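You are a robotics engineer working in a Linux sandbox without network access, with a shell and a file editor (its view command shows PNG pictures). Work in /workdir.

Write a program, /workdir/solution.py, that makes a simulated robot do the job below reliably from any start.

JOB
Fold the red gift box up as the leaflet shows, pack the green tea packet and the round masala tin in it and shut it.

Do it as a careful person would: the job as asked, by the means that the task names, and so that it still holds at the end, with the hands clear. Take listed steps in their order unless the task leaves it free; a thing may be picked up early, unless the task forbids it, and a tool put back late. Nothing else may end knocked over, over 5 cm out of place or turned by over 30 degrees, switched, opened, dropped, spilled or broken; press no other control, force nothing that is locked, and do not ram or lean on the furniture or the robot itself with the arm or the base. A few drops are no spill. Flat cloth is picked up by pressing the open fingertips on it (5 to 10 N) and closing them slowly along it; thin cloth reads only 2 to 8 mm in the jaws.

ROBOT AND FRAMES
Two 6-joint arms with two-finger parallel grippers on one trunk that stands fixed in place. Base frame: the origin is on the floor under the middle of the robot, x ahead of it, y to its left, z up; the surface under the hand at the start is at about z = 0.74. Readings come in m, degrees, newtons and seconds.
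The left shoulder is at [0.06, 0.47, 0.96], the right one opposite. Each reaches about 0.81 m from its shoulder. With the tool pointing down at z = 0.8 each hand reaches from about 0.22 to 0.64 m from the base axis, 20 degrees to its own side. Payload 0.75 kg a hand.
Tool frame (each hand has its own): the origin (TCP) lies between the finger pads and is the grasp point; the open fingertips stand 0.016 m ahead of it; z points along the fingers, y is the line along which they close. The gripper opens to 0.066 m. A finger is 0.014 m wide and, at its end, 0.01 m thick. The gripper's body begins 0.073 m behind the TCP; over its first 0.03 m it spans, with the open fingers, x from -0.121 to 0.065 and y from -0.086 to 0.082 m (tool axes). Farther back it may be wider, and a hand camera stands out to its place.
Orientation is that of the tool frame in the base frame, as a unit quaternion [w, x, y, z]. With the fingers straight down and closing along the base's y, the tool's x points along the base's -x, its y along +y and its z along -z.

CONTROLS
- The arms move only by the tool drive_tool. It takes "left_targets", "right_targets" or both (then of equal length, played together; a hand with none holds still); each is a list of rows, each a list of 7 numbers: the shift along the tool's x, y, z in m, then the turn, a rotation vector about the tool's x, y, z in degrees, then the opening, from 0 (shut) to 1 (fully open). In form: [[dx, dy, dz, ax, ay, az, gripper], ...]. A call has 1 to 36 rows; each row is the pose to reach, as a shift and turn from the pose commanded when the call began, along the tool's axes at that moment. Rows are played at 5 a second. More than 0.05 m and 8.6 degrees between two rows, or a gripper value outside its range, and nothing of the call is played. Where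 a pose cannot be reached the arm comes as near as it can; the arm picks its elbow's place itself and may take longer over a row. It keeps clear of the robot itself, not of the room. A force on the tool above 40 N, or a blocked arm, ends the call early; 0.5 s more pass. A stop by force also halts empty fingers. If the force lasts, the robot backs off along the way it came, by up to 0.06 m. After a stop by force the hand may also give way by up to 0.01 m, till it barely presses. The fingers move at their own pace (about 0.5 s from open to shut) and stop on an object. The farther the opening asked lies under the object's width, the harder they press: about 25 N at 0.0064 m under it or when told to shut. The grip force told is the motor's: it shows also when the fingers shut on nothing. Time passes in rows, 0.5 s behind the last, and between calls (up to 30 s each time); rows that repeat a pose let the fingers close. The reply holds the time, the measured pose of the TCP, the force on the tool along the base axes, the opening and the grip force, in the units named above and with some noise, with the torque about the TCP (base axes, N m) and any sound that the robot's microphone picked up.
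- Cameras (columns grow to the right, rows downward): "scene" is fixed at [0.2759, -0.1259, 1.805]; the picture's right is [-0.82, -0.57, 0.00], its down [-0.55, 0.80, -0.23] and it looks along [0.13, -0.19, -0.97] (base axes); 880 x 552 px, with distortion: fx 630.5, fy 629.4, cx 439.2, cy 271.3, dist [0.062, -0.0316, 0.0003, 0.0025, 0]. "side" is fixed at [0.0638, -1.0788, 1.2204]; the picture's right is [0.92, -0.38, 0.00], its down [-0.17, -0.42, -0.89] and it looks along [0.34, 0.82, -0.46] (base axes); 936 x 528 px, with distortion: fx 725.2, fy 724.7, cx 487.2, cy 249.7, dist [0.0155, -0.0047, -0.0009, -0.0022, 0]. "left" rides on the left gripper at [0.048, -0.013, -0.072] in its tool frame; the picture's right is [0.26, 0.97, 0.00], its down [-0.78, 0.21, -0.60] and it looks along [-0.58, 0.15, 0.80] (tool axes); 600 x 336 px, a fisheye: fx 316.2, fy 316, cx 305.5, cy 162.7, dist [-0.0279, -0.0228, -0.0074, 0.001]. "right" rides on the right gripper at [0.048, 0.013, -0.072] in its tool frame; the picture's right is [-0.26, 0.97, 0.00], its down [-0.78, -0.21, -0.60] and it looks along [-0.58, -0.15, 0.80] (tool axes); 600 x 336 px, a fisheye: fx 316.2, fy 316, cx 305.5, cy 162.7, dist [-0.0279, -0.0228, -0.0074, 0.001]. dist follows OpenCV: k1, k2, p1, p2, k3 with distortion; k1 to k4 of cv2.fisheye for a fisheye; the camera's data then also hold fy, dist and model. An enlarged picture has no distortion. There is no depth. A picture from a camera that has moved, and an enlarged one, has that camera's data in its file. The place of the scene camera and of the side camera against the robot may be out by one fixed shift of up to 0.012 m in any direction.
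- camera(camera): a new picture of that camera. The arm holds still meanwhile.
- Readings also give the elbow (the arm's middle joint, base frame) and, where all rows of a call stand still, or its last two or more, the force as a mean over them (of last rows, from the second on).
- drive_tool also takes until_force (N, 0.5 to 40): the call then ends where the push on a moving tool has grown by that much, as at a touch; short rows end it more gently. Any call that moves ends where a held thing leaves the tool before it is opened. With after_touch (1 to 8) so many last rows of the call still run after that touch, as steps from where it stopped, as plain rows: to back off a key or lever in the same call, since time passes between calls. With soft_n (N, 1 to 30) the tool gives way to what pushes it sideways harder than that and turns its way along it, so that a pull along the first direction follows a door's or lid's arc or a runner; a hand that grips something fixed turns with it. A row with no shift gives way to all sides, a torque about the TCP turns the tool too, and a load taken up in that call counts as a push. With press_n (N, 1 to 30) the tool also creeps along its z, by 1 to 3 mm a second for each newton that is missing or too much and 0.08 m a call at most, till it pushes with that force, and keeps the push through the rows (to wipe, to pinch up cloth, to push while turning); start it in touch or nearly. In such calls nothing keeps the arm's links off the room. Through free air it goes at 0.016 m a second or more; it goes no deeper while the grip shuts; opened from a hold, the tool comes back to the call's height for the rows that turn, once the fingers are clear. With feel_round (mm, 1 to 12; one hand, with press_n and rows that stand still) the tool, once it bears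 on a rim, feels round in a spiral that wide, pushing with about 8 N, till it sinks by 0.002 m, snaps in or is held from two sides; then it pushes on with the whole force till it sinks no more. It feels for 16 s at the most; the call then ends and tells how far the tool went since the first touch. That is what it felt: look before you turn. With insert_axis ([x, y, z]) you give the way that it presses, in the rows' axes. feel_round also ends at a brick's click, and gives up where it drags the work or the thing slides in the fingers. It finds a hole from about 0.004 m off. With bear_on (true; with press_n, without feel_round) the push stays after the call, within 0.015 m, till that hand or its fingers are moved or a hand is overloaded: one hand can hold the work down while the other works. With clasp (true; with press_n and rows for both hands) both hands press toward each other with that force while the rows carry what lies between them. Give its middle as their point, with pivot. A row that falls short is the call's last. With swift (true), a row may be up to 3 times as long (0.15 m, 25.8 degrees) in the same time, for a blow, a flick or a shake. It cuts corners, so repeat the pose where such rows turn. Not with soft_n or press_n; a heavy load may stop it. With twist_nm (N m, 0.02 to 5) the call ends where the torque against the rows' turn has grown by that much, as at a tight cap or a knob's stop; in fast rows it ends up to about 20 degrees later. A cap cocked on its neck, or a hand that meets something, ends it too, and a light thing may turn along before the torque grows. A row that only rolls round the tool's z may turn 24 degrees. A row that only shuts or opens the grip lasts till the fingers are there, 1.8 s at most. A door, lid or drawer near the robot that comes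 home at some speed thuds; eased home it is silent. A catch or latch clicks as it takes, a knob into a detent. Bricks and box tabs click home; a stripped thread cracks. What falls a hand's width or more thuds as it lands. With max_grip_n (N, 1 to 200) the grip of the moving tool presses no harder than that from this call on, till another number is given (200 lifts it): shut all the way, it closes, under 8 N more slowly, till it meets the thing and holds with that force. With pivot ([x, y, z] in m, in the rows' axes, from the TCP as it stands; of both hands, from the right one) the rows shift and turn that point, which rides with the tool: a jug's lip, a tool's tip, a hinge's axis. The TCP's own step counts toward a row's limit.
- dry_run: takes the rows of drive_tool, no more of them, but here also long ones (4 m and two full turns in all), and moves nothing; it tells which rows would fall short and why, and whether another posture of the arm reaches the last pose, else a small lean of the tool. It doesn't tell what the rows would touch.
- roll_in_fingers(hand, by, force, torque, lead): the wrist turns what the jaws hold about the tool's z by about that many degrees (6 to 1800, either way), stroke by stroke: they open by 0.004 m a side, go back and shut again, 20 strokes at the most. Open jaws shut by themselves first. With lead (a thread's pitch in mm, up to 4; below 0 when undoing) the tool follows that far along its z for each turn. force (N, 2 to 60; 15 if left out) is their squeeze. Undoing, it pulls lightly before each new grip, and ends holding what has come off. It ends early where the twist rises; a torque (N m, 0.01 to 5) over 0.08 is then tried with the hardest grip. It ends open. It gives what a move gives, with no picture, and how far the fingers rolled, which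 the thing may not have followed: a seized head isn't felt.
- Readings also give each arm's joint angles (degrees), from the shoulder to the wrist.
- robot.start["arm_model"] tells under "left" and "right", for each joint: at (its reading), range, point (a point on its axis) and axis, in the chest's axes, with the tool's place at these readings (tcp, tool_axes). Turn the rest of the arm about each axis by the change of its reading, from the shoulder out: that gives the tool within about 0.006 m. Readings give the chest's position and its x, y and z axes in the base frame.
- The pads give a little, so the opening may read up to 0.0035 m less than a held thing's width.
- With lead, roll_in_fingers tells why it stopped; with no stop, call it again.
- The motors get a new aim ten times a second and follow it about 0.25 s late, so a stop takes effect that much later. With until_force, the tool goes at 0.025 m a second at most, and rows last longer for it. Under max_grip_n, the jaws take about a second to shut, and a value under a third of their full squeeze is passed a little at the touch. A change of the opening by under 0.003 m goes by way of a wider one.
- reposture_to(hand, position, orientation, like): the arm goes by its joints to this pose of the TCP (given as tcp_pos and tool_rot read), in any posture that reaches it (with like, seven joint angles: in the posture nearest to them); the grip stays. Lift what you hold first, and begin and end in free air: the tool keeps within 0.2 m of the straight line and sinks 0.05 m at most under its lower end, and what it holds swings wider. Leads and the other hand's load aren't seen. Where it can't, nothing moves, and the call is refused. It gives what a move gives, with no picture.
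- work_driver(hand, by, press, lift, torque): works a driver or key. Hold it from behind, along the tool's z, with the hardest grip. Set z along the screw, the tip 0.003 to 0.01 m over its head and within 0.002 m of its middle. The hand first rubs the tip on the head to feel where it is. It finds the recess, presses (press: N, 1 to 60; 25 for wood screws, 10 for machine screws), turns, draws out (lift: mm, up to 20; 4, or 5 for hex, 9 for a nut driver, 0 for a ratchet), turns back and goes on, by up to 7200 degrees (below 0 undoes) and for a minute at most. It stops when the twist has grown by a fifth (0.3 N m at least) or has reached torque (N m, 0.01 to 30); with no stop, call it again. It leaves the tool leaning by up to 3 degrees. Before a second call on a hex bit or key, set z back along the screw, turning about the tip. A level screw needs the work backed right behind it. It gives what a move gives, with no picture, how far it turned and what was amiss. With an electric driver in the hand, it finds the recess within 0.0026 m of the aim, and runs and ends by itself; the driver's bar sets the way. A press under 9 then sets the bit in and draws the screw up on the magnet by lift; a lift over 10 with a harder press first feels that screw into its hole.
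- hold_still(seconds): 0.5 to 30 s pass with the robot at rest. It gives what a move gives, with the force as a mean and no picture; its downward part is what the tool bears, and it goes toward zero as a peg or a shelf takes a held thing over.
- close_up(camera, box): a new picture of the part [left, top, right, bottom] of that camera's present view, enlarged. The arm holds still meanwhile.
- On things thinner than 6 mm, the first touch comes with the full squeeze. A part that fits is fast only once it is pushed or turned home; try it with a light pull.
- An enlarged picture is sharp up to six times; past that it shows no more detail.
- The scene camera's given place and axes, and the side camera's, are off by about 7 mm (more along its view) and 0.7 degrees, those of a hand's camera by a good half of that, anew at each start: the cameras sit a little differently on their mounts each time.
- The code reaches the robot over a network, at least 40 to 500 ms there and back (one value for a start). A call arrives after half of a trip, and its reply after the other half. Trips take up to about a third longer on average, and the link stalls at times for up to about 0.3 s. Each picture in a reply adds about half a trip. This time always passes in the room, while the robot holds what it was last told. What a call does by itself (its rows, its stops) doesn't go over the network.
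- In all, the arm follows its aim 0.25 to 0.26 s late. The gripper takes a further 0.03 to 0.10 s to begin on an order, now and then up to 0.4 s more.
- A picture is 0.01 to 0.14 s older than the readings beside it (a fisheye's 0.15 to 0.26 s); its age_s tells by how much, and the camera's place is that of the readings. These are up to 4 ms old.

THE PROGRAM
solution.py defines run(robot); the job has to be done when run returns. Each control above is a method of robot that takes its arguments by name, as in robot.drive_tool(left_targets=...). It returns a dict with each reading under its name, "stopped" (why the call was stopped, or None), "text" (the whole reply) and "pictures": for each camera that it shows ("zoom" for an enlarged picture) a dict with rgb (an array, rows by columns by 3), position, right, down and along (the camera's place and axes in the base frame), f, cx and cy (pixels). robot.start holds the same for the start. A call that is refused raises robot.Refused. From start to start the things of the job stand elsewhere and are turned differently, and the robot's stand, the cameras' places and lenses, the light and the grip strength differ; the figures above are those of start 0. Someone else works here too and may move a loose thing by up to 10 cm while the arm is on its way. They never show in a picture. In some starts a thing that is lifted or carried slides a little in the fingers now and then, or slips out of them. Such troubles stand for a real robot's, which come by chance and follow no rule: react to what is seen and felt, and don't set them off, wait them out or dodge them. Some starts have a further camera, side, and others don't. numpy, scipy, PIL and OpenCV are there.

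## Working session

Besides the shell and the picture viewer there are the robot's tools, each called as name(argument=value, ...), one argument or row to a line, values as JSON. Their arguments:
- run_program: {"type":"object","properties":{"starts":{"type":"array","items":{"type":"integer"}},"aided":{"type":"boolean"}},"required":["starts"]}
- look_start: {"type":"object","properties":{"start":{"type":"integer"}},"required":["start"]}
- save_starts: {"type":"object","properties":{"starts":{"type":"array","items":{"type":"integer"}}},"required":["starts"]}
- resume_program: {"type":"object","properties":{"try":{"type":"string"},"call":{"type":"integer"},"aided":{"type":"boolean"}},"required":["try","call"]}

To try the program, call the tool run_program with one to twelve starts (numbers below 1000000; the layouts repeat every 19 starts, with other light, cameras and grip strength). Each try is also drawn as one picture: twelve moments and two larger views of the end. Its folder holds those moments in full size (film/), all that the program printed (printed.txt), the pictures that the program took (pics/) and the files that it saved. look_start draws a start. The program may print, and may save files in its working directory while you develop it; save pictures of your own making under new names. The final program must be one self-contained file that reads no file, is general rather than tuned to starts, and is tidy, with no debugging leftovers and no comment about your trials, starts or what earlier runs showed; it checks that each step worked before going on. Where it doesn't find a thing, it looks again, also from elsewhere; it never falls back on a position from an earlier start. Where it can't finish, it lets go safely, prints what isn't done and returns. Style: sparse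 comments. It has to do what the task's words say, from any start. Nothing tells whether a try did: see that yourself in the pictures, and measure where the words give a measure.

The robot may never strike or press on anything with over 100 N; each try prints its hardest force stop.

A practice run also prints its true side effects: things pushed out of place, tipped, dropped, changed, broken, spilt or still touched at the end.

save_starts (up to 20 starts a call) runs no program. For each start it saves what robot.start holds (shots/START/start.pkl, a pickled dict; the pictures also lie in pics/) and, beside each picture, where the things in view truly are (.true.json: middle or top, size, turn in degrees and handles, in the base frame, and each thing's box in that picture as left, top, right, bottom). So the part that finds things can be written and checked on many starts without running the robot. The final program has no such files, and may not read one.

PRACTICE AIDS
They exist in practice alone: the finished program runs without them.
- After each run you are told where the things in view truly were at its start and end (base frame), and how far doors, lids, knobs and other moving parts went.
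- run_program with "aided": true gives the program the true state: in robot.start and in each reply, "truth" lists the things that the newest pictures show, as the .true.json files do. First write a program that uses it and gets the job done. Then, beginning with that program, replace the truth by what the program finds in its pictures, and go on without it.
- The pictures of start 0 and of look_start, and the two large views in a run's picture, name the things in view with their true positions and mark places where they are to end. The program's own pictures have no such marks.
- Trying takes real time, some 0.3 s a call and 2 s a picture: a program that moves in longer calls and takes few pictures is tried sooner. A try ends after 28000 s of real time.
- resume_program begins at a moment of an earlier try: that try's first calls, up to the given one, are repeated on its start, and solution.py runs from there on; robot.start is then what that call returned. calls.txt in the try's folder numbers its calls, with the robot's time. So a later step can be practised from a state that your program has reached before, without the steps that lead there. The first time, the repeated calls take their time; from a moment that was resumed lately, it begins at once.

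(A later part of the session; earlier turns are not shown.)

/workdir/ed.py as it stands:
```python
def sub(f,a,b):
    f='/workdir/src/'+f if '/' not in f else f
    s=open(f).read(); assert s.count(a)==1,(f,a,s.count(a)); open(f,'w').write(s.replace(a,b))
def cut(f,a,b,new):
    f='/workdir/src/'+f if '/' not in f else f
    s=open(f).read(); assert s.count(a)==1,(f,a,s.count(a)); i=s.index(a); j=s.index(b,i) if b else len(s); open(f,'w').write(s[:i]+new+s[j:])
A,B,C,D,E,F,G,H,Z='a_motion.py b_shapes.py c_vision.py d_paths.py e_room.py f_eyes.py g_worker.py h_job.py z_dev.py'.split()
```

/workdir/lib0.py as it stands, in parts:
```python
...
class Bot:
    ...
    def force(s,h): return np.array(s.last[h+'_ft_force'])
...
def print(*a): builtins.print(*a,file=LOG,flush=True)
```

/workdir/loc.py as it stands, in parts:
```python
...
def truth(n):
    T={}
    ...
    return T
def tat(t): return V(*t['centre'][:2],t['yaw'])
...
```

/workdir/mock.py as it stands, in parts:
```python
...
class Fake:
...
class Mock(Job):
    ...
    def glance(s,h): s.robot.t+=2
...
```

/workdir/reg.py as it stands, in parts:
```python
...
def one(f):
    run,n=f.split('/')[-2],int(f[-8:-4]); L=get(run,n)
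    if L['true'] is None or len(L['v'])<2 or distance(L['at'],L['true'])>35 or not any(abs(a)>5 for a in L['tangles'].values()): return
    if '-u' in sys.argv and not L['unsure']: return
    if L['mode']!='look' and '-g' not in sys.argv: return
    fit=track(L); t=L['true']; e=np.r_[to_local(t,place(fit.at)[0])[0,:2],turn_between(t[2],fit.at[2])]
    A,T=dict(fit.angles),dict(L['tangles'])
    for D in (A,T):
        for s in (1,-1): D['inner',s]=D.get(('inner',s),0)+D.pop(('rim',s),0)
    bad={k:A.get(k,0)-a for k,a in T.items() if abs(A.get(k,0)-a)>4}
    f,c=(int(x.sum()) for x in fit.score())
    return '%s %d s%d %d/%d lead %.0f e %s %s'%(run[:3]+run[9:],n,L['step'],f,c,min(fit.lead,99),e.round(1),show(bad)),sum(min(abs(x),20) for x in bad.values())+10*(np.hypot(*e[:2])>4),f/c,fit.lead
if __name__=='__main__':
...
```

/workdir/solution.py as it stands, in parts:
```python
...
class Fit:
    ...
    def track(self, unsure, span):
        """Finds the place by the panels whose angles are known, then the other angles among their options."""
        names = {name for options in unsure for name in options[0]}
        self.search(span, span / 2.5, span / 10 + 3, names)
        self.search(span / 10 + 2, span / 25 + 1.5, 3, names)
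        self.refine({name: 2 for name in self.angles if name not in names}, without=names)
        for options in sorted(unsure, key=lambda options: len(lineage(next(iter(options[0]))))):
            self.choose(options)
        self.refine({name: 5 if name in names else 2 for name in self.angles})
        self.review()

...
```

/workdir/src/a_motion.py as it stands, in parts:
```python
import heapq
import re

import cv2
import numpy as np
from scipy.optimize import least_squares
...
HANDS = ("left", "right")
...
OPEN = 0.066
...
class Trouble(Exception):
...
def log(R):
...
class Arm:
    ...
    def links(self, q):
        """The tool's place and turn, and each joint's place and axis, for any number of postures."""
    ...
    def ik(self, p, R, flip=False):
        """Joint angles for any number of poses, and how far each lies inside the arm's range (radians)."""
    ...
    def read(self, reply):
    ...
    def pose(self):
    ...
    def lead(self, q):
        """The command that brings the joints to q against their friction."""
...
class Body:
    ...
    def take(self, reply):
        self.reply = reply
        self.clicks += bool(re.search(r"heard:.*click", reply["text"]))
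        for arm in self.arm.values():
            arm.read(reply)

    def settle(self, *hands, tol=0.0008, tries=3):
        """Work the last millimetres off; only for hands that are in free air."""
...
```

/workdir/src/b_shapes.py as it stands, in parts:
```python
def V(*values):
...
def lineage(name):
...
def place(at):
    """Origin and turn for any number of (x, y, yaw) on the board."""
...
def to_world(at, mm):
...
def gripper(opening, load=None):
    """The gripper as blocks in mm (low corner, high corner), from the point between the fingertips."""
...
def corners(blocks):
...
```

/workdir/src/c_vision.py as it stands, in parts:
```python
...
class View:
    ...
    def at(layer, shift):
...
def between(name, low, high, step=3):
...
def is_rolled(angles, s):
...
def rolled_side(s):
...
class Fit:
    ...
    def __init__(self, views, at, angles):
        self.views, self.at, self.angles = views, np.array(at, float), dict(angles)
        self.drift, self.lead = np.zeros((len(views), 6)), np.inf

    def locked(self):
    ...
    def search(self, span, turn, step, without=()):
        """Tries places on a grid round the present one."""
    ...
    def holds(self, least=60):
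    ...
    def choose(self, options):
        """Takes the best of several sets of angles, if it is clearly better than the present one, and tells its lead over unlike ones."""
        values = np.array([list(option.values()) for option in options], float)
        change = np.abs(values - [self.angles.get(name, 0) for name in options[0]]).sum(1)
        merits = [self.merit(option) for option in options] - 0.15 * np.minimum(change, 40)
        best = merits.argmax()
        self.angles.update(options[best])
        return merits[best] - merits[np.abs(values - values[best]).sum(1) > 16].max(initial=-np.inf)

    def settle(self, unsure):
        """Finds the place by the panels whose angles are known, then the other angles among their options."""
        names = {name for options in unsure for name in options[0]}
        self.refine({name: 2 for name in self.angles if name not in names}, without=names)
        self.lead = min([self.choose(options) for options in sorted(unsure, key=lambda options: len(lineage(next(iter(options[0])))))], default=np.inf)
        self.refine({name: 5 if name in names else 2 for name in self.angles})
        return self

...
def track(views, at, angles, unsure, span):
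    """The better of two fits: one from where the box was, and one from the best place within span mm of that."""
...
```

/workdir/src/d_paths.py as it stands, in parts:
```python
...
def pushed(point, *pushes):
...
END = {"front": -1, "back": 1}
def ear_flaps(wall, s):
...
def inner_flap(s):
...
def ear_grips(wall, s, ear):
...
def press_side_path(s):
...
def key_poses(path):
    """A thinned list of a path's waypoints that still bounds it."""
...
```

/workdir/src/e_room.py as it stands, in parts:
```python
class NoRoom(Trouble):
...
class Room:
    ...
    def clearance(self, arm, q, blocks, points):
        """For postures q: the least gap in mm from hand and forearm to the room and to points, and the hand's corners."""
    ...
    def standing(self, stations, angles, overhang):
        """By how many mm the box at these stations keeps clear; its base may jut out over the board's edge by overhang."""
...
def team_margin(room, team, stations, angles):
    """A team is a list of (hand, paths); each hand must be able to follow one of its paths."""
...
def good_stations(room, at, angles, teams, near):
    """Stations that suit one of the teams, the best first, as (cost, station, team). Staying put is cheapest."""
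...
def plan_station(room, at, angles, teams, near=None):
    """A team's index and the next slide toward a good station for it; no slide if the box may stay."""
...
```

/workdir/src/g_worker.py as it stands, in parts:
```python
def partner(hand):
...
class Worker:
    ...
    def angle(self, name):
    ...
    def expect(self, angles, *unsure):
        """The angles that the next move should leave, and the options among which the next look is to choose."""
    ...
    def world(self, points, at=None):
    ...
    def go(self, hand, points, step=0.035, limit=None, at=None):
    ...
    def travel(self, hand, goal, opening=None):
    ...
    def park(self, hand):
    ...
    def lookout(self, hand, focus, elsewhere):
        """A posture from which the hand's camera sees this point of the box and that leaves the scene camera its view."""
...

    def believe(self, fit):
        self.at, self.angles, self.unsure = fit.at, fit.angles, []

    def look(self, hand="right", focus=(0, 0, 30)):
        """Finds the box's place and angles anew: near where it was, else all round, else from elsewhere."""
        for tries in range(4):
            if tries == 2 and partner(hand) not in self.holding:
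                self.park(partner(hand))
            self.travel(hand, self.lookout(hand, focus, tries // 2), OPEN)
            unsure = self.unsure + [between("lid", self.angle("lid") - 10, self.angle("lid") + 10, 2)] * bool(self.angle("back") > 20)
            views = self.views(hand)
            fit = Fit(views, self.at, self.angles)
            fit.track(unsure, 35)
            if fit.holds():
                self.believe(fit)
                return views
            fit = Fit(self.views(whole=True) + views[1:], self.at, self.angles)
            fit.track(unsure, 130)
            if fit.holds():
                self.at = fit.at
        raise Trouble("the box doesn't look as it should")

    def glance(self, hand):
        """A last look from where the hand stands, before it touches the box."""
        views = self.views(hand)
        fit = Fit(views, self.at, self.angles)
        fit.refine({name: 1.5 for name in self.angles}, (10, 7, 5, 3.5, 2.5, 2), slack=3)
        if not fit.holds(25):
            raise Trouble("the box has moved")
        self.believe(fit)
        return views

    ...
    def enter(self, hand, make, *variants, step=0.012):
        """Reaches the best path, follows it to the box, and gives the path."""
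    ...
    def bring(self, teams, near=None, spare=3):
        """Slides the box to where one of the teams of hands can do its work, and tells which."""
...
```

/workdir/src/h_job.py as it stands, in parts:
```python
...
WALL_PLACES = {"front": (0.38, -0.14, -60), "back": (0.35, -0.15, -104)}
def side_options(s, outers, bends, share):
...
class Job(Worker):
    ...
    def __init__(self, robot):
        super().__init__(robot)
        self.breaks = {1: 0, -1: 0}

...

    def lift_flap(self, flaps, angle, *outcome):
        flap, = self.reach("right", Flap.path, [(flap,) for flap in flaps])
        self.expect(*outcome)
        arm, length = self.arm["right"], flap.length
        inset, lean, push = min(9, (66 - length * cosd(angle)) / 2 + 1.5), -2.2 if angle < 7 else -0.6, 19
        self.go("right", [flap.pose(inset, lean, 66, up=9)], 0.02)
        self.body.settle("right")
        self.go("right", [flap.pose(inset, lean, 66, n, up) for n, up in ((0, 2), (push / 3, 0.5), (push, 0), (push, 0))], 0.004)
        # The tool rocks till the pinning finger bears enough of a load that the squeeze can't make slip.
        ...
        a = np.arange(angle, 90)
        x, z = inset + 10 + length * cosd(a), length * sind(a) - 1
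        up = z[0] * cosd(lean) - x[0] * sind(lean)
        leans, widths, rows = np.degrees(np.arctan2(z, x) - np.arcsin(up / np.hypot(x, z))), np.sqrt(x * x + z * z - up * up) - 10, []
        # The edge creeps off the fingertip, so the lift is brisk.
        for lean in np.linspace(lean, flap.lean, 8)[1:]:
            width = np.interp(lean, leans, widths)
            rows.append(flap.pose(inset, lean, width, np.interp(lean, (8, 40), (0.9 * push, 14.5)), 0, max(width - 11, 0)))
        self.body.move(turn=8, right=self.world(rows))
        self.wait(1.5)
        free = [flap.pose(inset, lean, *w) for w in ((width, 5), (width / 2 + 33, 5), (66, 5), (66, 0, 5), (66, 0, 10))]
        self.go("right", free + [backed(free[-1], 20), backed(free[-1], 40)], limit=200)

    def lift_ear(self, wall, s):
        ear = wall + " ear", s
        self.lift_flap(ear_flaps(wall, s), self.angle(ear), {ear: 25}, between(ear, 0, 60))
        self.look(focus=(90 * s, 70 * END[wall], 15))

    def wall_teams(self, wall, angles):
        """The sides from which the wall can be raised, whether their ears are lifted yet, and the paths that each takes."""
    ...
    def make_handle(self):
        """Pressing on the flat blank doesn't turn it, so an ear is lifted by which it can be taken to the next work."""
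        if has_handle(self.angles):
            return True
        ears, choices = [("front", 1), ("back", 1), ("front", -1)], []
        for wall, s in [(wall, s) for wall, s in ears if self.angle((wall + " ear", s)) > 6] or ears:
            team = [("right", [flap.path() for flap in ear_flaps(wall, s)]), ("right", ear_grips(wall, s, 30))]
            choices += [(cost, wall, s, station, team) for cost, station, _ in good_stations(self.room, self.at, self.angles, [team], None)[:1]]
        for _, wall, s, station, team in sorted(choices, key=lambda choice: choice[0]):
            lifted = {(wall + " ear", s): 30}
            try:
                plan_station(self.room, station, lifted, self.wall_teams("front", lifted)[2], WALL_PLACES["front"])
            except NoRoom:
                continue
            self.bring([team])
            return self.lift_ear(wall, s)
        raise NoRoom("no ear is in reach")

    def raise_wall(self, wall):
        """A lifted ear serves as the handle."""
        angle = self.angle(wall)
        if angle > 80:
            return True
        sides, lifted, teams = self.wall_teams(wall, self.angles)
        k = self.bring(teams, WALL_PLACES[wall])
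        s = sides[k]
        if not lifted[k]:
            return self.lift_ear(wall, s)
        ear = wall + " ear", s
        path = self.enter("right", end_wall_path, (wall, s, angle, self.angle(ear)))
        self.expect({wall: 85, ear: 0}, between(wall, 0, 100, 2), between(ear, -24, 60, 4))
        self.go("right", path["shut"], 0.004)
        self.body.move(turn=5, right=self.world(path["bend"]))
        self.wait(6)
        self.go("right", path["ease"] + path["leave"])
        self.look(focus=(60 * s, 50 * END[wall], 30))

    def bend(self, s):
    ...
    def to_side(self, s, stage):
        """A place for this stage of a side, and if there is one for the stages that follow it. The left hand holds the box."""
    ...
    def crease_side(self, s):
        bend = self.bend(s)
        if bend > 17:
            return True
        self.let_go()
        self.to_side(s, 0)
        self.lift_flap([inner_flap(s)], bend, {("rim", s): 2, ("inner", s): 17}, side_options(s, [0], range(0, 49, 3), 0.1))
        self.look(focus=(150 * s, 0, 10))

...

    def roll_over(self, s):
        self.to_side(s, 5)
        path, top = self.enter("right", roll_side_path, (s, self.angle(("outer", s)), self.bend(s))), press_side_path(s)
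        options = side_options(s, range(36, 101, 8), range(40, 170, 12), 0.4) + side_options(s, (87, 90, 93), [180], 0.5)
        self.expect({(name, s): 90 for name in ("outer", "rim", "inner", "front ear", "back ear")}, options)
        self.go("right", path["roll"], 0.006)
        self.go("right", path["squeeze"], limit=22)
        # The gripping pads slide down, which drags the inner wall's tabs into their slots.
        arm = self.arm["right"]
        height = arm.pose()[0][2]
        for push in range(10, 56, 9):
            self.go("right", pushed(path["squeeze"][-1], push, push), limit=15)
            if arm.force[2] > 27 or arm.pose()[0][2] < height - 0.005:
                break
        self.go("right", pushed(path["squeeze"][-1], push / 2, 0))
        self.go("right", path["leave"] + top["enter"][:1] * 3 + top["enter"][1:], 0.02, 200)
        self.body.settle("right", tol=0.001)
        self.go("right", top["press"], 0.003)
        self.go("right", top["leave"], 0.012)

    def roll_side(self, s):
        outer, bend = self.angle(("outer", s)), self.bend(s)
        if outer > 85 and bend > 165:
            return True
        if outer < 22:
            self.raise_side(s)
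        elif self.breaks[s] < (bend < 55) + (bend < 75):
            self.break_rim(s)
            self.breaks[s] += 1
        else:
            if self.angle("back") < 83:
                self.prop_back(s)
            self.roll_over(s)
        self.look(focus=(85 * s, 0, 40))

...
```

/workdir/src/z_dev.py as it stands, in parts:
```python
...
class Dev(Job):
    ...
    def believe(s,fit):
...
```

```bash
cd /workdir; export OMP_NUM_THREADS=1; python3 - <<'E'
from ed import *
sub(A,'''self.clicks += bool(re.search(r"heard:.*click", reply["text"]))''','''self.clicks += "".join(re.findall(r"heard:.*", reply["text"])).count("click")''')
cut(G,'    def believe(self, fit):','    def glance(self','''    def believe(self, fit):
        self.at, self.angles, self.unsure = fit.at, {**fit.angles, **dict.fromkeys(fit.locked(), 90)}, []

    def look(self, hand="right", focus=(0, 0, 30)):
        """Finds the box's place and angles anew: near where it was, else all round, else from elsewhere."""
        unsure = self.unsure + [between("lid", self.angle("lid") - 10, self.angle("lid") + 10, 2)] * bool(self.angle("back") > 20)
        for tries in range(4):
            if tries == 2 and partner(hand) not in self.holding:
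                self.park(partner(hand))
            self.travel(hand, self.lookout(hand, focus, tries // 2), OPEN)
            views = self.views(hand)
            fit = track(views, self.at, self.angles, unsure, 35)
            if fit.holds() and self.unsure and fit.lead(self.unsure) < 6:
                self.travel(hand, self.lookout(hand, focus, 1), OPEN)
                views += self.views(hand)
                fit = track(views, fit.at, self.angles, unsure, 10)
            if fit.holds():
                self.believe(fit)
                return views
            fit = track(self.views(whole=True) + views[1:2], self.at, self.angles, unsure, 130)
            if fit.holds():
                self.at = fit.at
        raise Trouble("the box doesn't look as it should")

''')
sub(C,"self.drift, self.lead = np.zeros((len(views), 6)), np.inf","self.drift, self.leads = np.zeros((len(views), 6)), {}")
sub(C,'''"""Takes the best of several sets of angles, if it is clearly better than the present one, and tells its lead over unlike ones."""''','''"""Takes the best of several sets of angles, favouring those near the present one, and notes its lead over unlike ones."""''')
sub(C,"        return merits[best] - merits[np.abs(values - values[best]).sum(1) > 16].max(initial=-np.inf)","        self.leads[next(iter(options[0]))] = merits[best] - merits[np.abs(values - values[best]).sum(1) > 20].max(initial=-np.inf)")
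sub(C,'''        self.lead = min([self.choose(options) for options in sorted(unsure, key=lambda options: len(lineage(next(iter(options[0])))))], default=np.inf)
''','''        for options in sorted(unsure, key=lambda options: len(lineage(next(iter(options[0]))))):
            self.choose(options)
''')
sub(G,"if fit.holds() and self.unsure and fit.lead(self.unsure) < 6:","if fit.holds() and any(fit.leads[next(iter(options[0]))] < 6 for options in self.unsure):")
cut(H,'    def roll_over(self, s):','    def roll_side(self','''    def roll_over(self, s):
        self.to_side(s, 5)
        arm, clicks = self.arm["right"], self.body.clicks
        path, top = self.enter("right", roll_side_path, (s, self.angle(("outer", s)), self.bend(s))), press_side_path(s)
        self.expect(rolled_side(s), side_options(s, range(36, 77, 8), range(40, 150, 12), 0.42) + side_options(s, [90], [180], 0.5))
        self.go("right", path["roll"], 0.006)
        self.go("right", path["squeeze"], limit=22)
        # The gripping pads slide down, which drags the inner wall's tabs into their slots.
        height = arm.pose()[0][2]
        for push in range(10, 56, 9):
            self.go("right", pushed(path["squeeze"][-1], push, push), limit=15)
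            if arm.force[2] > 27 or arm.pose()[0][2] < height - 0.005:
                break
        self.go("right", pushed(path["squeeze"][-1], push / 2, 0) + path["leave"], 0.02, 200)
        if self.body.clicks >= clicks + 2:
            self.unsure.clear()
            return
        self.go("right", top["enter"][:1] * 3 + top["enter"][1:], 0.02)
        self.body.settle("right", tol=0.001)
        self.go("right", top["press"], 0.003)
        self.go("right", top["leave"], 0.012)

''')
sub(H,'''        if outer > 85 and bend > 165:
''','''        if is_rolled(self.angles, s):
''')
sub(H,'''self.go("right", pushed(path["squeeze"][-1], push / 2, 0) + path["leave"], 0.02, 200)''','''self.go("right", pushed(path["squeeze"][-1], push / 2, 0))
        self.go("right", path["leave"], 0.02, 200)''')
s=open('reg.py').read().replace("min(fit.lead,99)","min([99,*fit.leads.values()])").replace("f/c,fit.lead","f/c,min([99]+[fit.leads[next(iter(o[0]))] for o in L['unsure']])"); open('reg.py','w').write(s)
E
cat > t35.py <<'E'
from mock import *
n=10
r=Fake(n); j=Mock(r); j.T={**truth(n%19+19*(n<19)),**truth(n)}; j.at=tat(j.T['red gift box']); j.room.board=tat(j.T['grey work board'])
if place(j.room.board)[1][:2,1]@j.room.board[:2]<0: j.room.board[2]+=180
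print(j.at,j.room.board)
ys=np.arange(-.45,.05,.03); print(ys)
for hand in ('right','left'):
  print(hand,'front+ / back+ / front- / back- (lift), then handle grips by right; standing')
  for x in np.arange(.24,.55,.03):
    st=np.array([(x,y,j.at[2]) for y in ys]); row=''
    for wall,s in (('front',1),('back',1),('front',-1),('back',-1)):
        for paths,h in (([f.path() for f in ear_flaps(wall,s)],hand),(ear_grips(wall,s,30),hand)):
            m=team_margin(j.room,[(h,paths)],st,{}); row+=''.join('.' if v<1.5 else str(int(min(v/2,9))) for v in m)+' '
        row+='|'
    print('%.2f'%x,row,''.join('#' if g>0 else '.' for g in j.room.standing(st,{},-3)))
arm=j.arm['right']
for f in ear_flaps('front',-1):
    keys=key_poses(f.path()); st=V(.285,-.2,-158.3)
    for flip in (0,1):
        q,room=arm.ik(to_world(st,np.array([k[0] for k in keys])),place(st)[1]@np.array([k[1] for k in keys]),flip)
        if room.min()>0:
            print(np.degrees(q).round(),j.room.clearance(arm,q,gripper(66),V([9,9,9]))[0].round()); p,R,J,_=arm.links(q[-1]); print(J, p+corners(gripper(66)).reshape(-1,8,3).mean(1)@R.T/1000)
E
python3 t35.py
```

```text
[   0.303   -0.187 -158.   ] [   0.371   -0.204 -135.   ]
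[-0.45 -0.42 -0.39 -0.36 -0.33 -0.3  -0.27 -0.24 -0.21 -0.18 -0.15 -0.12 -0.09 -0.06 -0.03 -0.    0.03]
right front+ / back+ / front- / back- (lift), then handle grips by right; standing
0.24 ................. ................. |................. ................. |................. 99999999863...... |............44566 .39999999998753.. | .......###.......
0.27 ................. ................. |................. ................. |................. 9999999863....... |.............4563 ..399999876531... | ........###......
0.30 ................. ................. |................. ................. |........45662.... 999999752........ |.............344. ...399864431..... | .........###.....
0.33 ................. ................. |................. ................. |........4453..... 99997641......... |.............34.. ....3642......... | ..........###....
0.36 ................. ................. |...4445566666631. ................. |........344...... 987542........... |.............3... .....2........... | ...........###...
0.39 ................. ................. |....55667787530.. ....4467444777654 |........341...... 5431............. |............2.... ................. | ............###..
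0.42 45566666641...... ................. |.....57788653.... ..1..499999987654 |........31....... 2................ |................. ................. | .............###.
0.45 5667787531....... ................. |......576542..... ...13249999999999 |.......2......... ................. |................. ................. | ..............###
0.48 47788653......... 75335543222222222 |.......532....... ....3566999899999 |................. ................. |................. ................. | ...............##
0.51 .476542.......... 88888888888886897 |................. .....355699899999 |................. ................. |................. ................. | ................#
0.54 ..432............ 99999999999976896 |................. ......34569989999 |................. ................. |................. ................. | .................
left front+ / back+ / front- / back- (lift), then handle grips by right; standing
0.24 ................. ................. |................. ................. |................. ......36899999999 |................3 ..............146 | .......###.......
0.27 ................. ................. |................. ................. |................. .......4689999999 |................2 ...............14 | ........###......
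0.30 ................. ................. |................. ................. |...........36.... .......1468999999 |................. ................1 | .........###.....
0.33 ................. ................. |................. ................. |...........257... ........246899999 |................. ................. | ..........###....
0.36 ................. ................. |................. ................. |............367.. .........24689999 |................. ................. | ...........###...
0.39 ................. ................. |................. ................. |.............367. ..........1357899 |................. ................. | ............###..
0.42 ................. ................. |................. ................1 |..............367 ............24678 |................. ................. | .............###.
0.45 ................. ................. |................. ................3 |...............25 .............1345 |................. ................. | ..............###
0.48 ................. .............2225 |................. ................1 |................. ...............02 |................. ................. | ...............##
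0.51 ................. .........15887799 |................. ................. |................. ................. |................. ................. | ................#
0.54 ................. ..........4776589 |................. ................. |................. ................. |................. ................. | .................
[[  52.   37.   83.    0.   59.  -60.]
 [  52.   42.   84.    0.   54.  -60.]
 [  55.   36.   96.  -11.   38.  -48.]
 [  59.   31.  107.  -35.   26.  -23.]
 [  63.   30.  116.  -78.   24.   22.]
 [  68.   32.  122. -108.   35.   56.]] [99. 99. 75. 53. 36. 14.]
[[ 0.06  -0.47   0.96 ]
 [ 0.06  -0.47   0.96 ]
 [ 0.139 -0.277  1.184]
 [ 0.189 -0.153  0.916]
 [ 0.189 -0.153  0.916]
 [ 0.189 -0.153  0.916]] [[ 0.306 -0.107  0.756]
 [ 0.352 -0.088  0.813]
 [ 0.27  -0.119  0.78 ]
 [ 0.324 -0.097  0.848]
 [ 0.268 -0.122  0.843]
 [ 0.29  -0.16   0.837]
 [ 0.236 -0.058  0.848]
 [ 0.214 -0.141  0.892]]
[[  52.   37.   83.    0.   59.  120.]
 [  52.   42.   84.    0.   54.  120.]
 [  55.   36.   96.  -11.   38.  132.]
 [  59.   31.  107.  -35.   26.  157.]
 [  63.   30.  116.  -78.   24. -158.]
 [  68.   32.  122. -108.   35. -124.]] [99. 99. 75. 53. 36. 24.]
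[[ 0.06  -0.47   0.96 ]
 [ 0.06  -0.47   0.96 ]
 [ 0.139 -0.277  1.184]
 [ 0.189 -0.153  0.916]
 [ 0.189 -0.153  0.916]
 [ 0.189 -0.153  0.916]] [[ 0.352 -0.088  0.813]
 [ 0.306 -0.107  0.756]
 [ 0.326 -0.101  0.848]
 [ 0.272 -0.122  0.78 ]
 [ 0.268 -0.122  0.843]
 [ 0.258 -0.079  0.837]
 [ 0.288 -0.191  0.848]
 [ 0.216 -0.145  0.892]]
```

```bash
cd /workdir; export OMP_NUM_THREADS=1; python3 - <<'E'
from ed import *
s=open(H).read()
a=s.index('    def lift_flap('); b=s.index('    def lift_ear(')
body=s[a:b].replace('def lift_flap(self, flaps','def lift_flap(self, hand, flaps').replace('"right"','hand').replace('right=self.world(rows)','**{hand: self.world(rows)}')
s=s[:a]+body+s[b:]
open(H,'w').write(s)
sub(H,'''    def lift_ear(self, wall, s):
        ear = wall + " ear", s
        self.lift_flap(ear_flaps(wall, s), self.angle(ear), {ear: 25}, between(ear, 0, 60))
        self.look(focus=(90 * s, 70 * END[wall], 15))''','''    def lift_ear(self, hand, wall, s):
        ear = wall + " ear", s
        self.tries[hand, wall, s] += 1
        self.lift_flap(hand, ear_flaps(wall, s), self.angle(ear), {ear: 25}, between(ear, 0, 60))
        self.look(hand, (90 * s, 70 * END[wall], 15))''')
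sub(H,'self.lift_flap([inner_flap(s)]','self.lift_flap("right", [inner_flap(s)]')
sub(H,'''        if not lifted[k]:
            return self.lift_ear(wall, s)''','''        if not lifted[k]:
            return self.lift_ear("right", wall, s)''')
cut(H,'''        ears, choices = [("front", 1)''','''        raise NoRoom("no ear''','''        ears, choices = [("front", 1), ("back", 1), ("front", -1)], []
        for hand, (wall, s) in product(HANDS, [(wall, s) for wall, s in ears if self.angle((wall + " ear", s)) > 6] or ears):
            team = [(hand, [flap.path() for flap in ear_flaps(wall, s)]), (hand, ear_grips(wall, s, 30))]
            extra = 45 * (hand == "left") + 100 * (self.tries[hand, wall, s] // 3)
            choices += [(cost + extra, hand, wall, s, station, team) for cost, station, _ in good_stations(self.room, self.at, self.angles, [team], None)[:1]]
        for _, hand, wall, s, station, team in sorted(choices, key=lambda choice: choice[0]):
            lifted = {(wall + " ear", s): 30}
            try:
                plan_station(self.room, station, lifted, self.wall_teams("front", lifted)[2], WALL_PLACES["front"])
            except NoRoom:
                continue
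            self.bring([team])
            self.park(partner(hand))
            return self.lift_ear(hand, wall, s)
''')
sub(H,"self.breaks = {1: 0, -1: 0}","self.tries = Counter()")
sub(H,"elif self.breaks[s] < (bend","elif self.tries[\"rim\", s] < (bend")
sub(H,"self.breaks[s] += 1","self.tries[\"rim\", s] += 1")
sub(A,"import re\n","import re\nfrom collections import Counter\nfrom itertools import product\n")
E
grep -n "lift_flap\|lift_ear\|def look\|def glance\|Fit\|track" mock.py; (UPTO=crease_side python3 mock.py -v 10 > mockA.txt 2>&1 &); sed -n 1,62p runs/082_start32/log.txt | cut -c1-150;  grep thing runs/082_start19/log.txt | cut -c1-70 | tail -n 22
```

```text
38:    def glance(s,h): s.robot.t+=2
40:    def look(s,hand='right',focus=(0,0,30)):
STEP 0 get_ready right call 0 t0
 calib right 16 {'right'} [-0.3 -0.3  0.4  2.5 -2.   1.6] [-3.1  2.3  5.2]
STEP 0 get_ready right call 64 t110
STEP 1 clear_place call 64 t110
   thing 66 mas 480 0 score 0.20 err [-0.1 -0.3  0. ]
   thing 67 mas 24 0 score 0.86 err [-2.7 -0.2  0. ]
   thing 69 tea 480 0 score 0.77 err [-0.8 -0.5  0.4]
   thing 70 tea 24 0 score 1.00 err [-1.3  0.3  0.4]
   thing 74 mas 42 0 score 0.89 err [-3.3 -0.1  0. ]
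   thing 90 tea 120 0 score 0.76 err [-1.2 -0.2  0.4]
   thing 90 mas 120 0 score 0.36 err [ 3.3 -2.3  0. ]
   thing 92 mas 480 0 score 0.38 err [ 2.7 -2.9  0. ]
   thing 93 mas 24 0 score 0.64 err [ 2.2 -0.1  0. ]
STEP 1 clear_place call 93 t164
   thing 97 tea 42 0 score 0.71 err [-3.7  1.3  1.5]
   thing 117 mas 120 0 score 0.39 err [ 3.  -2.6  0. ]
   thing 119 mas 480 0 score 0.39 err [ 2.7 -2.9  0. ]
   thing 120 mas 24 0 score 0.65 err [ 2.2 -0.1  0. ]
   thing 120 tea 120 0 score 0.49 err [4.9 7.7 2.3]
STEP 1 clear_place call 120 t216
STEP 2 get_ready left call 120 t216
 calib left 28 {'left', 'right'} [ 0.2 -0.2 -0.1 -0.  -0.1  2.5] [-1.3  1.3 -4. ]
STEP 2 get_ready left call 159 t276
STEP 3 make_handle call 159 t276
   glance 164 t287 302/311 e 0.3 -0.2 -0.0  
  STOP 177 stopped in row 7 (right hand): the held thing left the tool; the commanded pose is now the measured one
   look 185 t317 474/477 e 1.5 -0.9 -0.2  | fe+23
STEP 3 make_handle call 185 t317
STEP 4 raise_wall front call 185 t317
   thing 186 tea 120 0 score 0.57 err [4.4 0.1 0.2]
   thing 186 mas 120 0 score 0.46 err [ 2.1 -2.8  0. ]
  slide 186 right [100. -89.  25.] 0 [  0.428  -0.315 159.681] [  0.405  -0.16  -60.   ]
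   glance 190 t325 364/365 e 0.8 -0.6 -0.2  
   look 203 t352 28/481 NOHOLD e 69.7 -109.6 163.2 o--4 FIXED | fe+22 o-4 r-2
  slid off by [  42.4 -162.6 -145.1]
   thing 204 tea 120 0 score 0.29 err [ 3.9  0.2 -0.7]
   thing 204 mas 120 0 score 0.46 err [ 2.2 -2.7  0. ]
  slide 204 right [100. -89.  25.] 0 [   0.447   -0.323 -205.098] [   0.405   -0.16  -420.   ]
   glance 210 t373 371/374 e 0.8 -0.6 0.7  
   look 223 t400 484/489 e -1.3 -0.5 0.1 fe+-5  | fe+31
  slid off by [-3.3 15.4 -3. ]
   glance 228 t409 403/412 e -1.2 -0.9 0.2 fe+-4  
   look 249 t439 509/546 e -0.2 -1.3 0.0  | fe+57
STEP 4 raise_wall front call 249 t439
   glance 255 t451 423/440 e 0.2 -1.9 0.1  
   look 267 t483 645/685 e 0.1 -1.0 0.7  | f85
STEP 4 raise_wall front call 267 t483
STEP 5 raise_wall back call 267 t483
   thing 268 tea 120 0 score 0.48 err [ 4.2 -0.8  0.2]
   thing 268 mas 120 0 score 0.46 err [ 2.3 -2.6  0. ]
  slide 268 right [ 28. -60.  38.] 0 [   0.405   -0.147 -424.431] [   0.36   -0.2  -457.5 ]
   glance 273 t496 409/442 e 0.1 -1.2 0.6  
   look 282 t511 583/590 e 1.5 -0.7 0.1  | f84
  slid off by [0.7 2.1 0.5]
   glance 286 t516 371/372 e 0.6 -0.5 0.1  
   look 305 t544 468/471 e -0.3 0.2 0.3  | f84 be+31
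STEP 5 raise_wall back call 305 t544
   glance 311 t558 433/467 e -0.1 0.4 0.4  
   look 323 t590 454/493 e 0.2 -1.0 -0.0  | f84 b84 be+2 be--11
STEP 5 raise_wall back call 323 t590
STEP 6 crease_side 1 call 323 t590
   thing 324 tea 120 0 score 0.55 err [3.7 0.  1.3]
   thing 351 tea 120 0 score 0.40 err [ 0.2 -1.9 -1.1]
   thing 351 mas 120 0 score 0.60 err [-0.2 -1.1  0. ]
   thing 517 tea 120 0 score 0.14 err [-58.3 -49.1 -45.1]
   thing 521 tea 480 0 score 0.15 err [-70.5 -20.3  24.8]
   thing 522 tea 24 0 score 0.12 err [-78.3  -6.1 -45.1]
   thing 522 tea 480 0 score 0.06 err [ 422.8 -174.3   21.8]
   thing 523 tea 24 0 score 0.02 err [ 409.6 -199.5   45.8]
   thing 523 tea 480 0 score 0.04 err [331.5 -43.6  20.9]
   thing 524 tea 24 0 score 0.02 err [354.3 -48.8 -75.2]
   thing 526 tea 480 0 score 0.00 err [-429.3 -239.1   49.7]
   thing 528 tea 480 0 score 0.73 err [ 0.2 -1.   0.8]
   thing 528 mas 120 0 score 0.59 err [-0.1 -1.   0. ]
   thing 529 mas 120 0 score 0.12 err [  68.1 -109.6    0. ]
   thing 529 tea 120 0 score 0.13 err [-70.3 -24.8  33.8]
   thing 534 mas 120 0 score 0.59 err [ 0.  -0.9  0. ]
   thing 534 tea 120 0 score 0.10 err [-97.  -78.9  28.9]
   thing 535 mas 120 0 score 0.58 err [ 0.2 -0.7  0. ]
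   thing 535 tea 120 0 score 0.11 err [-76.3 -95.6  16.7]
   thing 540 mas 120 0 score 0.59 err [-0.3 -1.2  0. ]
   thing 540 tea 120 0 score 0.09 err [ -76.3 -119.5  -21.1]
   thing 541 mas 120 0 score 0.59 err [-0.2 -1.1  0. ]
   thing 541 tea 120 0 score 0.08 err [-91.7 -81.5  52. ]Traceback (most recent call last):
  File "<stdin>", line 2, in <module>
FileNotFoundError: [Errno 2] No such file or directory: 'h_job.py'
```

```bash
cd /workdir; export OMP_NUM_THREADS=1; pkill -f mock.py; cat ed.py; awk '($1>=186 && $1<=222)' runs/082_start32/trace.txt | cut -c1-120; grep -n "TROUBLE\|STOP\|slide\|STEP" runs/082_start19/log.txt | sed -n '20,60p' | cut -c1-150 | grep -v "STEP [4-9]"
```

```text
def sub(f,a,b):
    f='/workdir/src/'+f if '/' not in f else f
    s=open(f).read(); assert s.count(a)==1,(f,a,s.count(a)); open(f,'w').write(s.replace(a,b))
def cut(f,a,b,new):
    f='/workdir/src/'+f if '/' not in f else f
    s=open(f).read(); assert s.count(a)==1,(f,a,s.count(a)); i=s.index(a); j=s.index(b,i) if b else len(s); open(f,'w').write(s[:i]+new+s[j:])
A,B,C,D,E,F,G,H,Z='a_motion.py b_shapes.py c_vision.py d_paths.py e_room.py f_eyes.py g_worker.py h_job.py z_dev.py'.split()
187 324 r 14 F 0 2 2 w27.9/0 fe+23 [0.425, -0.319] 160.0 
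188 325 . 0 F 1 1 2 w27.9/0 fe+23 [0.425, -0.319] 160.0 
191 327 r 1 F 1 4 -3 w27.9/0 fe+23 [0.425, -0.319] 160.0 
192 327 r 1 F -2 -3 -1 w27.9/0 fe+23 [0.425, -0.319] 160.0 
193 328 r 1 F -1 -4 1 w27.9/0 fe+23 [0.425, -0.319] 160.0 
194 330 r 4 F -5 -4 7 w27.8/0 fe+3 [0.435, -0.324] 157.0 
195 335 r 17 F 2 1 -3 w0.0/6 fe+22 o-4 [0.443, -0.325] 155.0 
196 340 r 22 F -7 -7 2 w0.0/7 fe+22 o-4 r-2 [0.443, -0.325] 155.0 
197 345 r 23 F 7 2 -3 w0.0/6 fe+22 o-4 [0.443, -0.325] 155.0 
198 346 r 4 F 6 1 -3 w0.0/7 fe+22 o-4 [0.443, -0.325] 155.0 
199 348 r 8 F -1 0 -3 w27.9/0 fe+22 o-4 r-2 [0.443, -0.325] 155.0 
200 351 r 7 F 0 1 -3 w65.5/0 fe+22 o-4 r-2 [0.443, -0.325] 155.0 
201 352 . 0 F -1 2 -3 w65.5/0 fe+22 o-4 r-2 [0.443, -0.325] 155.0 
205 367 r 17 F 6 4 -1 w65.5/0 fe+22 o-4 r-2 [0.443, -0.325] 155.0 
206 370 r 14 F 3 4 -3 w27.6/0 fe+22 o-4 [0.443, -0.325] 155.0 
207 372 r 5 F 0 2 4 w27.6/0 fe+22 o-4 [0.443, -0.325] 155.0 
208 373 . 0 F 0 1 2 w27.6/0 fe+22 o-4 [0.443, -0.325] 155.0 
211 375 r 1 F 3 3 -4 w27.6/0 fe+22 o-4 [0.443, -0.325] 155.0 
212 375 r 1 F 0 1 0 w27.6/0 fe+22 o-4 [0.443, -0.325] 155.0 
213 376 r 1 F -1 -3 2 w27.6/0 fe+22 o-4 [0.443, -0.325] 155.0 
214 378 r 4 F -10 -7 11 w27.4/0 fe+22 o-3 [0.442, -0.324] 156.0 
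215 383 r 17 F 0 1 0 w1.0/17 fe+57 o-2 r-2 [0.444, -0.32] 155.0 
216 388 r 23 F -8 -7 2 w1.0/18 f-3 fe+57 [0.339, -0.263] 55.0 tilt1
217 393 r 23 F 7 2 -4 w1.0/17 f-4 fe+54 [0.372, -0.171] -48.0 tilt1
218 395 r 4 F 6 2 -3 w1.0/17 f-4 fe+54 [0.401, -0.156] -61.0 tilt1
219 397 r 8 F 0 1 -3 w28.1/0 fe+31 [0.398, -0.148] -63.0 
220 399 r 7 F 0 0 -3 w66.0/0 fe+31 [0.398, -0.148] -63.0 
221 400 . 0 F 1 1 -3 w66.0/0 fe+31 [0.398, -0.148] -63.0 
73:  slide 351 right [ 28. -59.  38.] 0 [  0.391  -0.155 247.88 ] [ 0.45 -0.18 90.  ]
80:STEP 10 fold_ear back -1 call 388 t808
84:STEP 10 fold_ear back -1 call 415 t864
85:STEP 11 fold_ear front -1 call 415 t864
88:STEP 11 fold_ear front -1 call 431 t906
89:STEP 12 roll_side -1 call 431 t906
92:STEP 12 roll_side -1 call 450 t942
95:STEP 12 roll_side -1 call 472 t988
98:STEP 12 roll_side -1 call 490 t1032
101:STEP 12 roll_side -1 call 509 t1078
115:  TROUBLE 529 the box can't be slid to a place where the hands reach it ['roll_side', 'break_rim', 'to_side', 'bring', 'plan']
117:STEP 12 roll_side -1 call 533 t1200
122:  TROUBLE 535 the box can't be slid to a place where the hands reach it ['roll_side', 'break_rim', 'to_side', 'bring', 'plan']
124:STEP 12 roll_side -1 call 539 t1239
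129:  TROUBLE 541 the box can't be slid to a place where the hands reach it ['roll_side', 'break_rim', 'to_side', 'bring', 'plan']
```

```bash
cd /workdir; export OMP_NUM_THREADS=1; python3 - <<'E'
import re,glob,collections
for run in sorted(glob.glob('runs/082_*'))+['runs/084_start20']:
    steps=[(int(m[2]),int(m[1])) for m in re.finditer(r'STEP (\d+).* call (\d+)',open(run+'/log.txt').read())]
    D=collections.defaultdict(list)
    for l in open(run+'/trace.txt'):
        m=re.match(r'(\d+) \d+ (\S) (\d+) F.* w([\d.-]+)/(-?\d+)',l)
        if m and float(m[4])<3 and m[2]!='l':
            st=[s for c,s in steps if c<int(m[1])][-1]
            D[st].append(float(m[4]))
    print(run[9:],*['%d:%.1f-%.1f'%(s,min(v),max(v)) for s,v in D.items()])
E
```

```text
start19 4:1.0-1.7 5:1.0-1.5 6:1.7-1.7 7:0.0-0.0 8:0.7-0.7 9:1.5-1.5 10:0.1-0.1 11:0.9-1.0 12:0.1-1.5
start20 4:0.7-1.1 5:0.9-1.7 6:1.9-1.9 7:0.0-0.0 8:0.9-1.0 9:1.8-1.8 10:0.1-0.1 11:0.8-0.8 12:0.0-1.8
start21 4:0.9-1.6 5:0.8-1.8 6:1.7-1.7 7:0.0-0.0 8:1.2-1.2 9:1.7-1.7 10:0.1-0.1 11:0.9-0.9 12:0.0-1.9
start22 4:1.0-1.1 5:0.7-1.8 6:2.2-2.2 7:0.1-0.1 8:1.0-1.1 9:1.9-1.9 10:0.1-0.1 11:1.0-1.3 12:0.1-1.7
start23 3:0.0-0.0 4:0.9-1.3 5:0.8-1.8 6:1.7-1.7 7:0.2-0.2 8:0.9-0.9 9:1.7-1.7 10:0.0-0.0 11:1.2-1.2 12:0.0-1.5
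start25 4:0.9-1.0 5:0.6-1.9 6:1.6-1.6 7:0.0-0.0 8:0.7-0.7 9:1.7-1.7 10:0.1-0.1 11:0.7-0.7 12:0.0-1.7
start26 3:0.2-0.2 4:0.9-1.0 5:0.7-1.5 6:1.7-1.7 7:0.0-0.0 8:0.5-0.6 9:1.8-1.8 10:0.0-0.0 11:0.5-0.5 12:0.0-2.8
start29 3:0.0-0.1
start30 4:1.1-1.4 5:1.1-1.6 6:1.8-1.8 7:0.1-0.1 8:0.8-1.2 9:1.6-1.6 10:0.2-0.2 11:1.3-1.3 12:0.0-1.8
start32 4:0.0-1.0 5:0.8-1.6 6:1.8-1.8 7:0.0-0.0 8:0.9-1.0 9:1.6-1.6 10:0.0-0.0 11:0.9-1.0 12:0.0-0.0
start34 4:1.0-1.2 5:1.1-1.7 6:1.9-1.9 7:0.0-0.0 8:0.6-0.7 9:1.5-1.5 10:0.0-0.0 11:0.9-0.9 12:0.0-1.3
start36 4:1.0-1.4 5:0.6-1.5 6:1.6-1.6 7:0.3-0.3 8:1.1-1.1 9:2.0-2.0 10:0.0-0.0 11:0.7-0.7 12:0.0-1.9
start20 12:0.0-1.2 13:0.0-1.9 17:1.5-1.9 19:0.9-1.9
```

```bash
cd /workdir && ls && wc -l src/*.py && cat mk.sh ed.py && cat e51.py e66.py
```

```text
a.txt
an1.py
an2.py
an3.py
an4.py
an5.py
b.txt
calib
e1.py
e10.py
e11.py
e12.py
e13.py
e14.py
e15.py
e16.py
e17.py
e18.py
e19.py
e2.py
e20.py
e21.py
e22.py
e23.py
e24.py
e25.py
e26.py
e27.py
e28.py
e29.py
e3.py
e30.py
e31.py
e32.py
e33.py
e34.py
e35.py
e36.py
e37.py
e38.py
e39.py
e4.py
e40.py
e41.py
e42.py
e43.py
e44.py
e5.py
e50.py
e51.py
e52.py
e53.py
e54.py
e55.py
e6.py
e60.py
e61.py
e62.py
e63.py
e64.py
e65.py
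e66.py
e7.py
e8.py
e9.py
ed.py
fits.pkl
kin.py
lg.sh
lib0.py
lk.py
loc.py
log.txt
mk.sh
mkcal.py
mock.py
mockA.txt
mockB.txt
montage.py
p1.py
p10.py
p11.py
p12.py
p13.py
p2.py
p3.py
p4.py
p5.py
p6.py
p7.py
p8.py
p9.py
pics
rect.py
reg.py
runs
shots
sm.py
solution.py
src
src_bak_0010
src_bak_0055
src_bak_1815
src_bak_1935
src_bak_2000
src_old_dev.py
start0
t1.py
t10.py
t10b.py
t11.py
t12.py
t13.py
t14.py
t15.py
t16.py
t17.py
t18.py
t19.py
t2.py
t20.py
t21.py
t21b.py
t21c.py
t22.py
t23.py
t24.py
t25.py
t26.py
t27.py
t28.py
t3.py
t30.py
t31.py
t32.py
t33.py
t34.py
t35.py
t4.py
t5.py
t6.py
t7.py
t8.py
t9.py
tal.sh
v
vis.py
   277 src/a_motion.py
   136 src/b_shapes.py
   336 src/c_vision.py
   344 src/d_paths.py
   236 src/e_room.py
    91 src/f_eyes.py
   336 src/g_worker.py
   493 src/h_job.py
   147 src/z_dev.py
  2396 total
cat src/[a-y]_*.py src/z_dev.py $1 > solution.py
grep -E "^(def|class) " solution.py | sed -E 's/^(def|class) ([A-Za-z_0-9]+).*/\2/' | sort | uniq -d | grep -v "^find_thing$" | sed 's/^/DUPLICATE /'
python3 -m pyflakes solution.py 2>/dev/null | head -5
def sub(f,a,b):
    f='/workdir/src/'+f if '/' not in f else f
    s=open(f).read(); assert s.count(a)==1,(f,a,s.count(a)); open(f,'w').write(s.replace(a,b))
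def cut(f,a,b,new):
    f='/workdir/src/'+f if '/' not in f else f
    s=open(f).read(); assert s.count(a)==1,(f,a,s.count(a)); i=s.index(a); j=s.index(b,i) if b else len(s); open(f,'w').write(s[:i]+new+s[j:])
A,B,C,D,E,F,G,H,Z='a_motion.py b_shapes.py c_vision.py d_paths.py e_room.py f_eyes.py g_worker.py h_job.py z_dev.py'.split()
def run(robot): dev_run(robot)
def run(robot):
    global STOP_AFTER, MAXT
    STOP_AFTER=20; MAXT=3000
    dev_run(robot,'082_start20/state0439')
```

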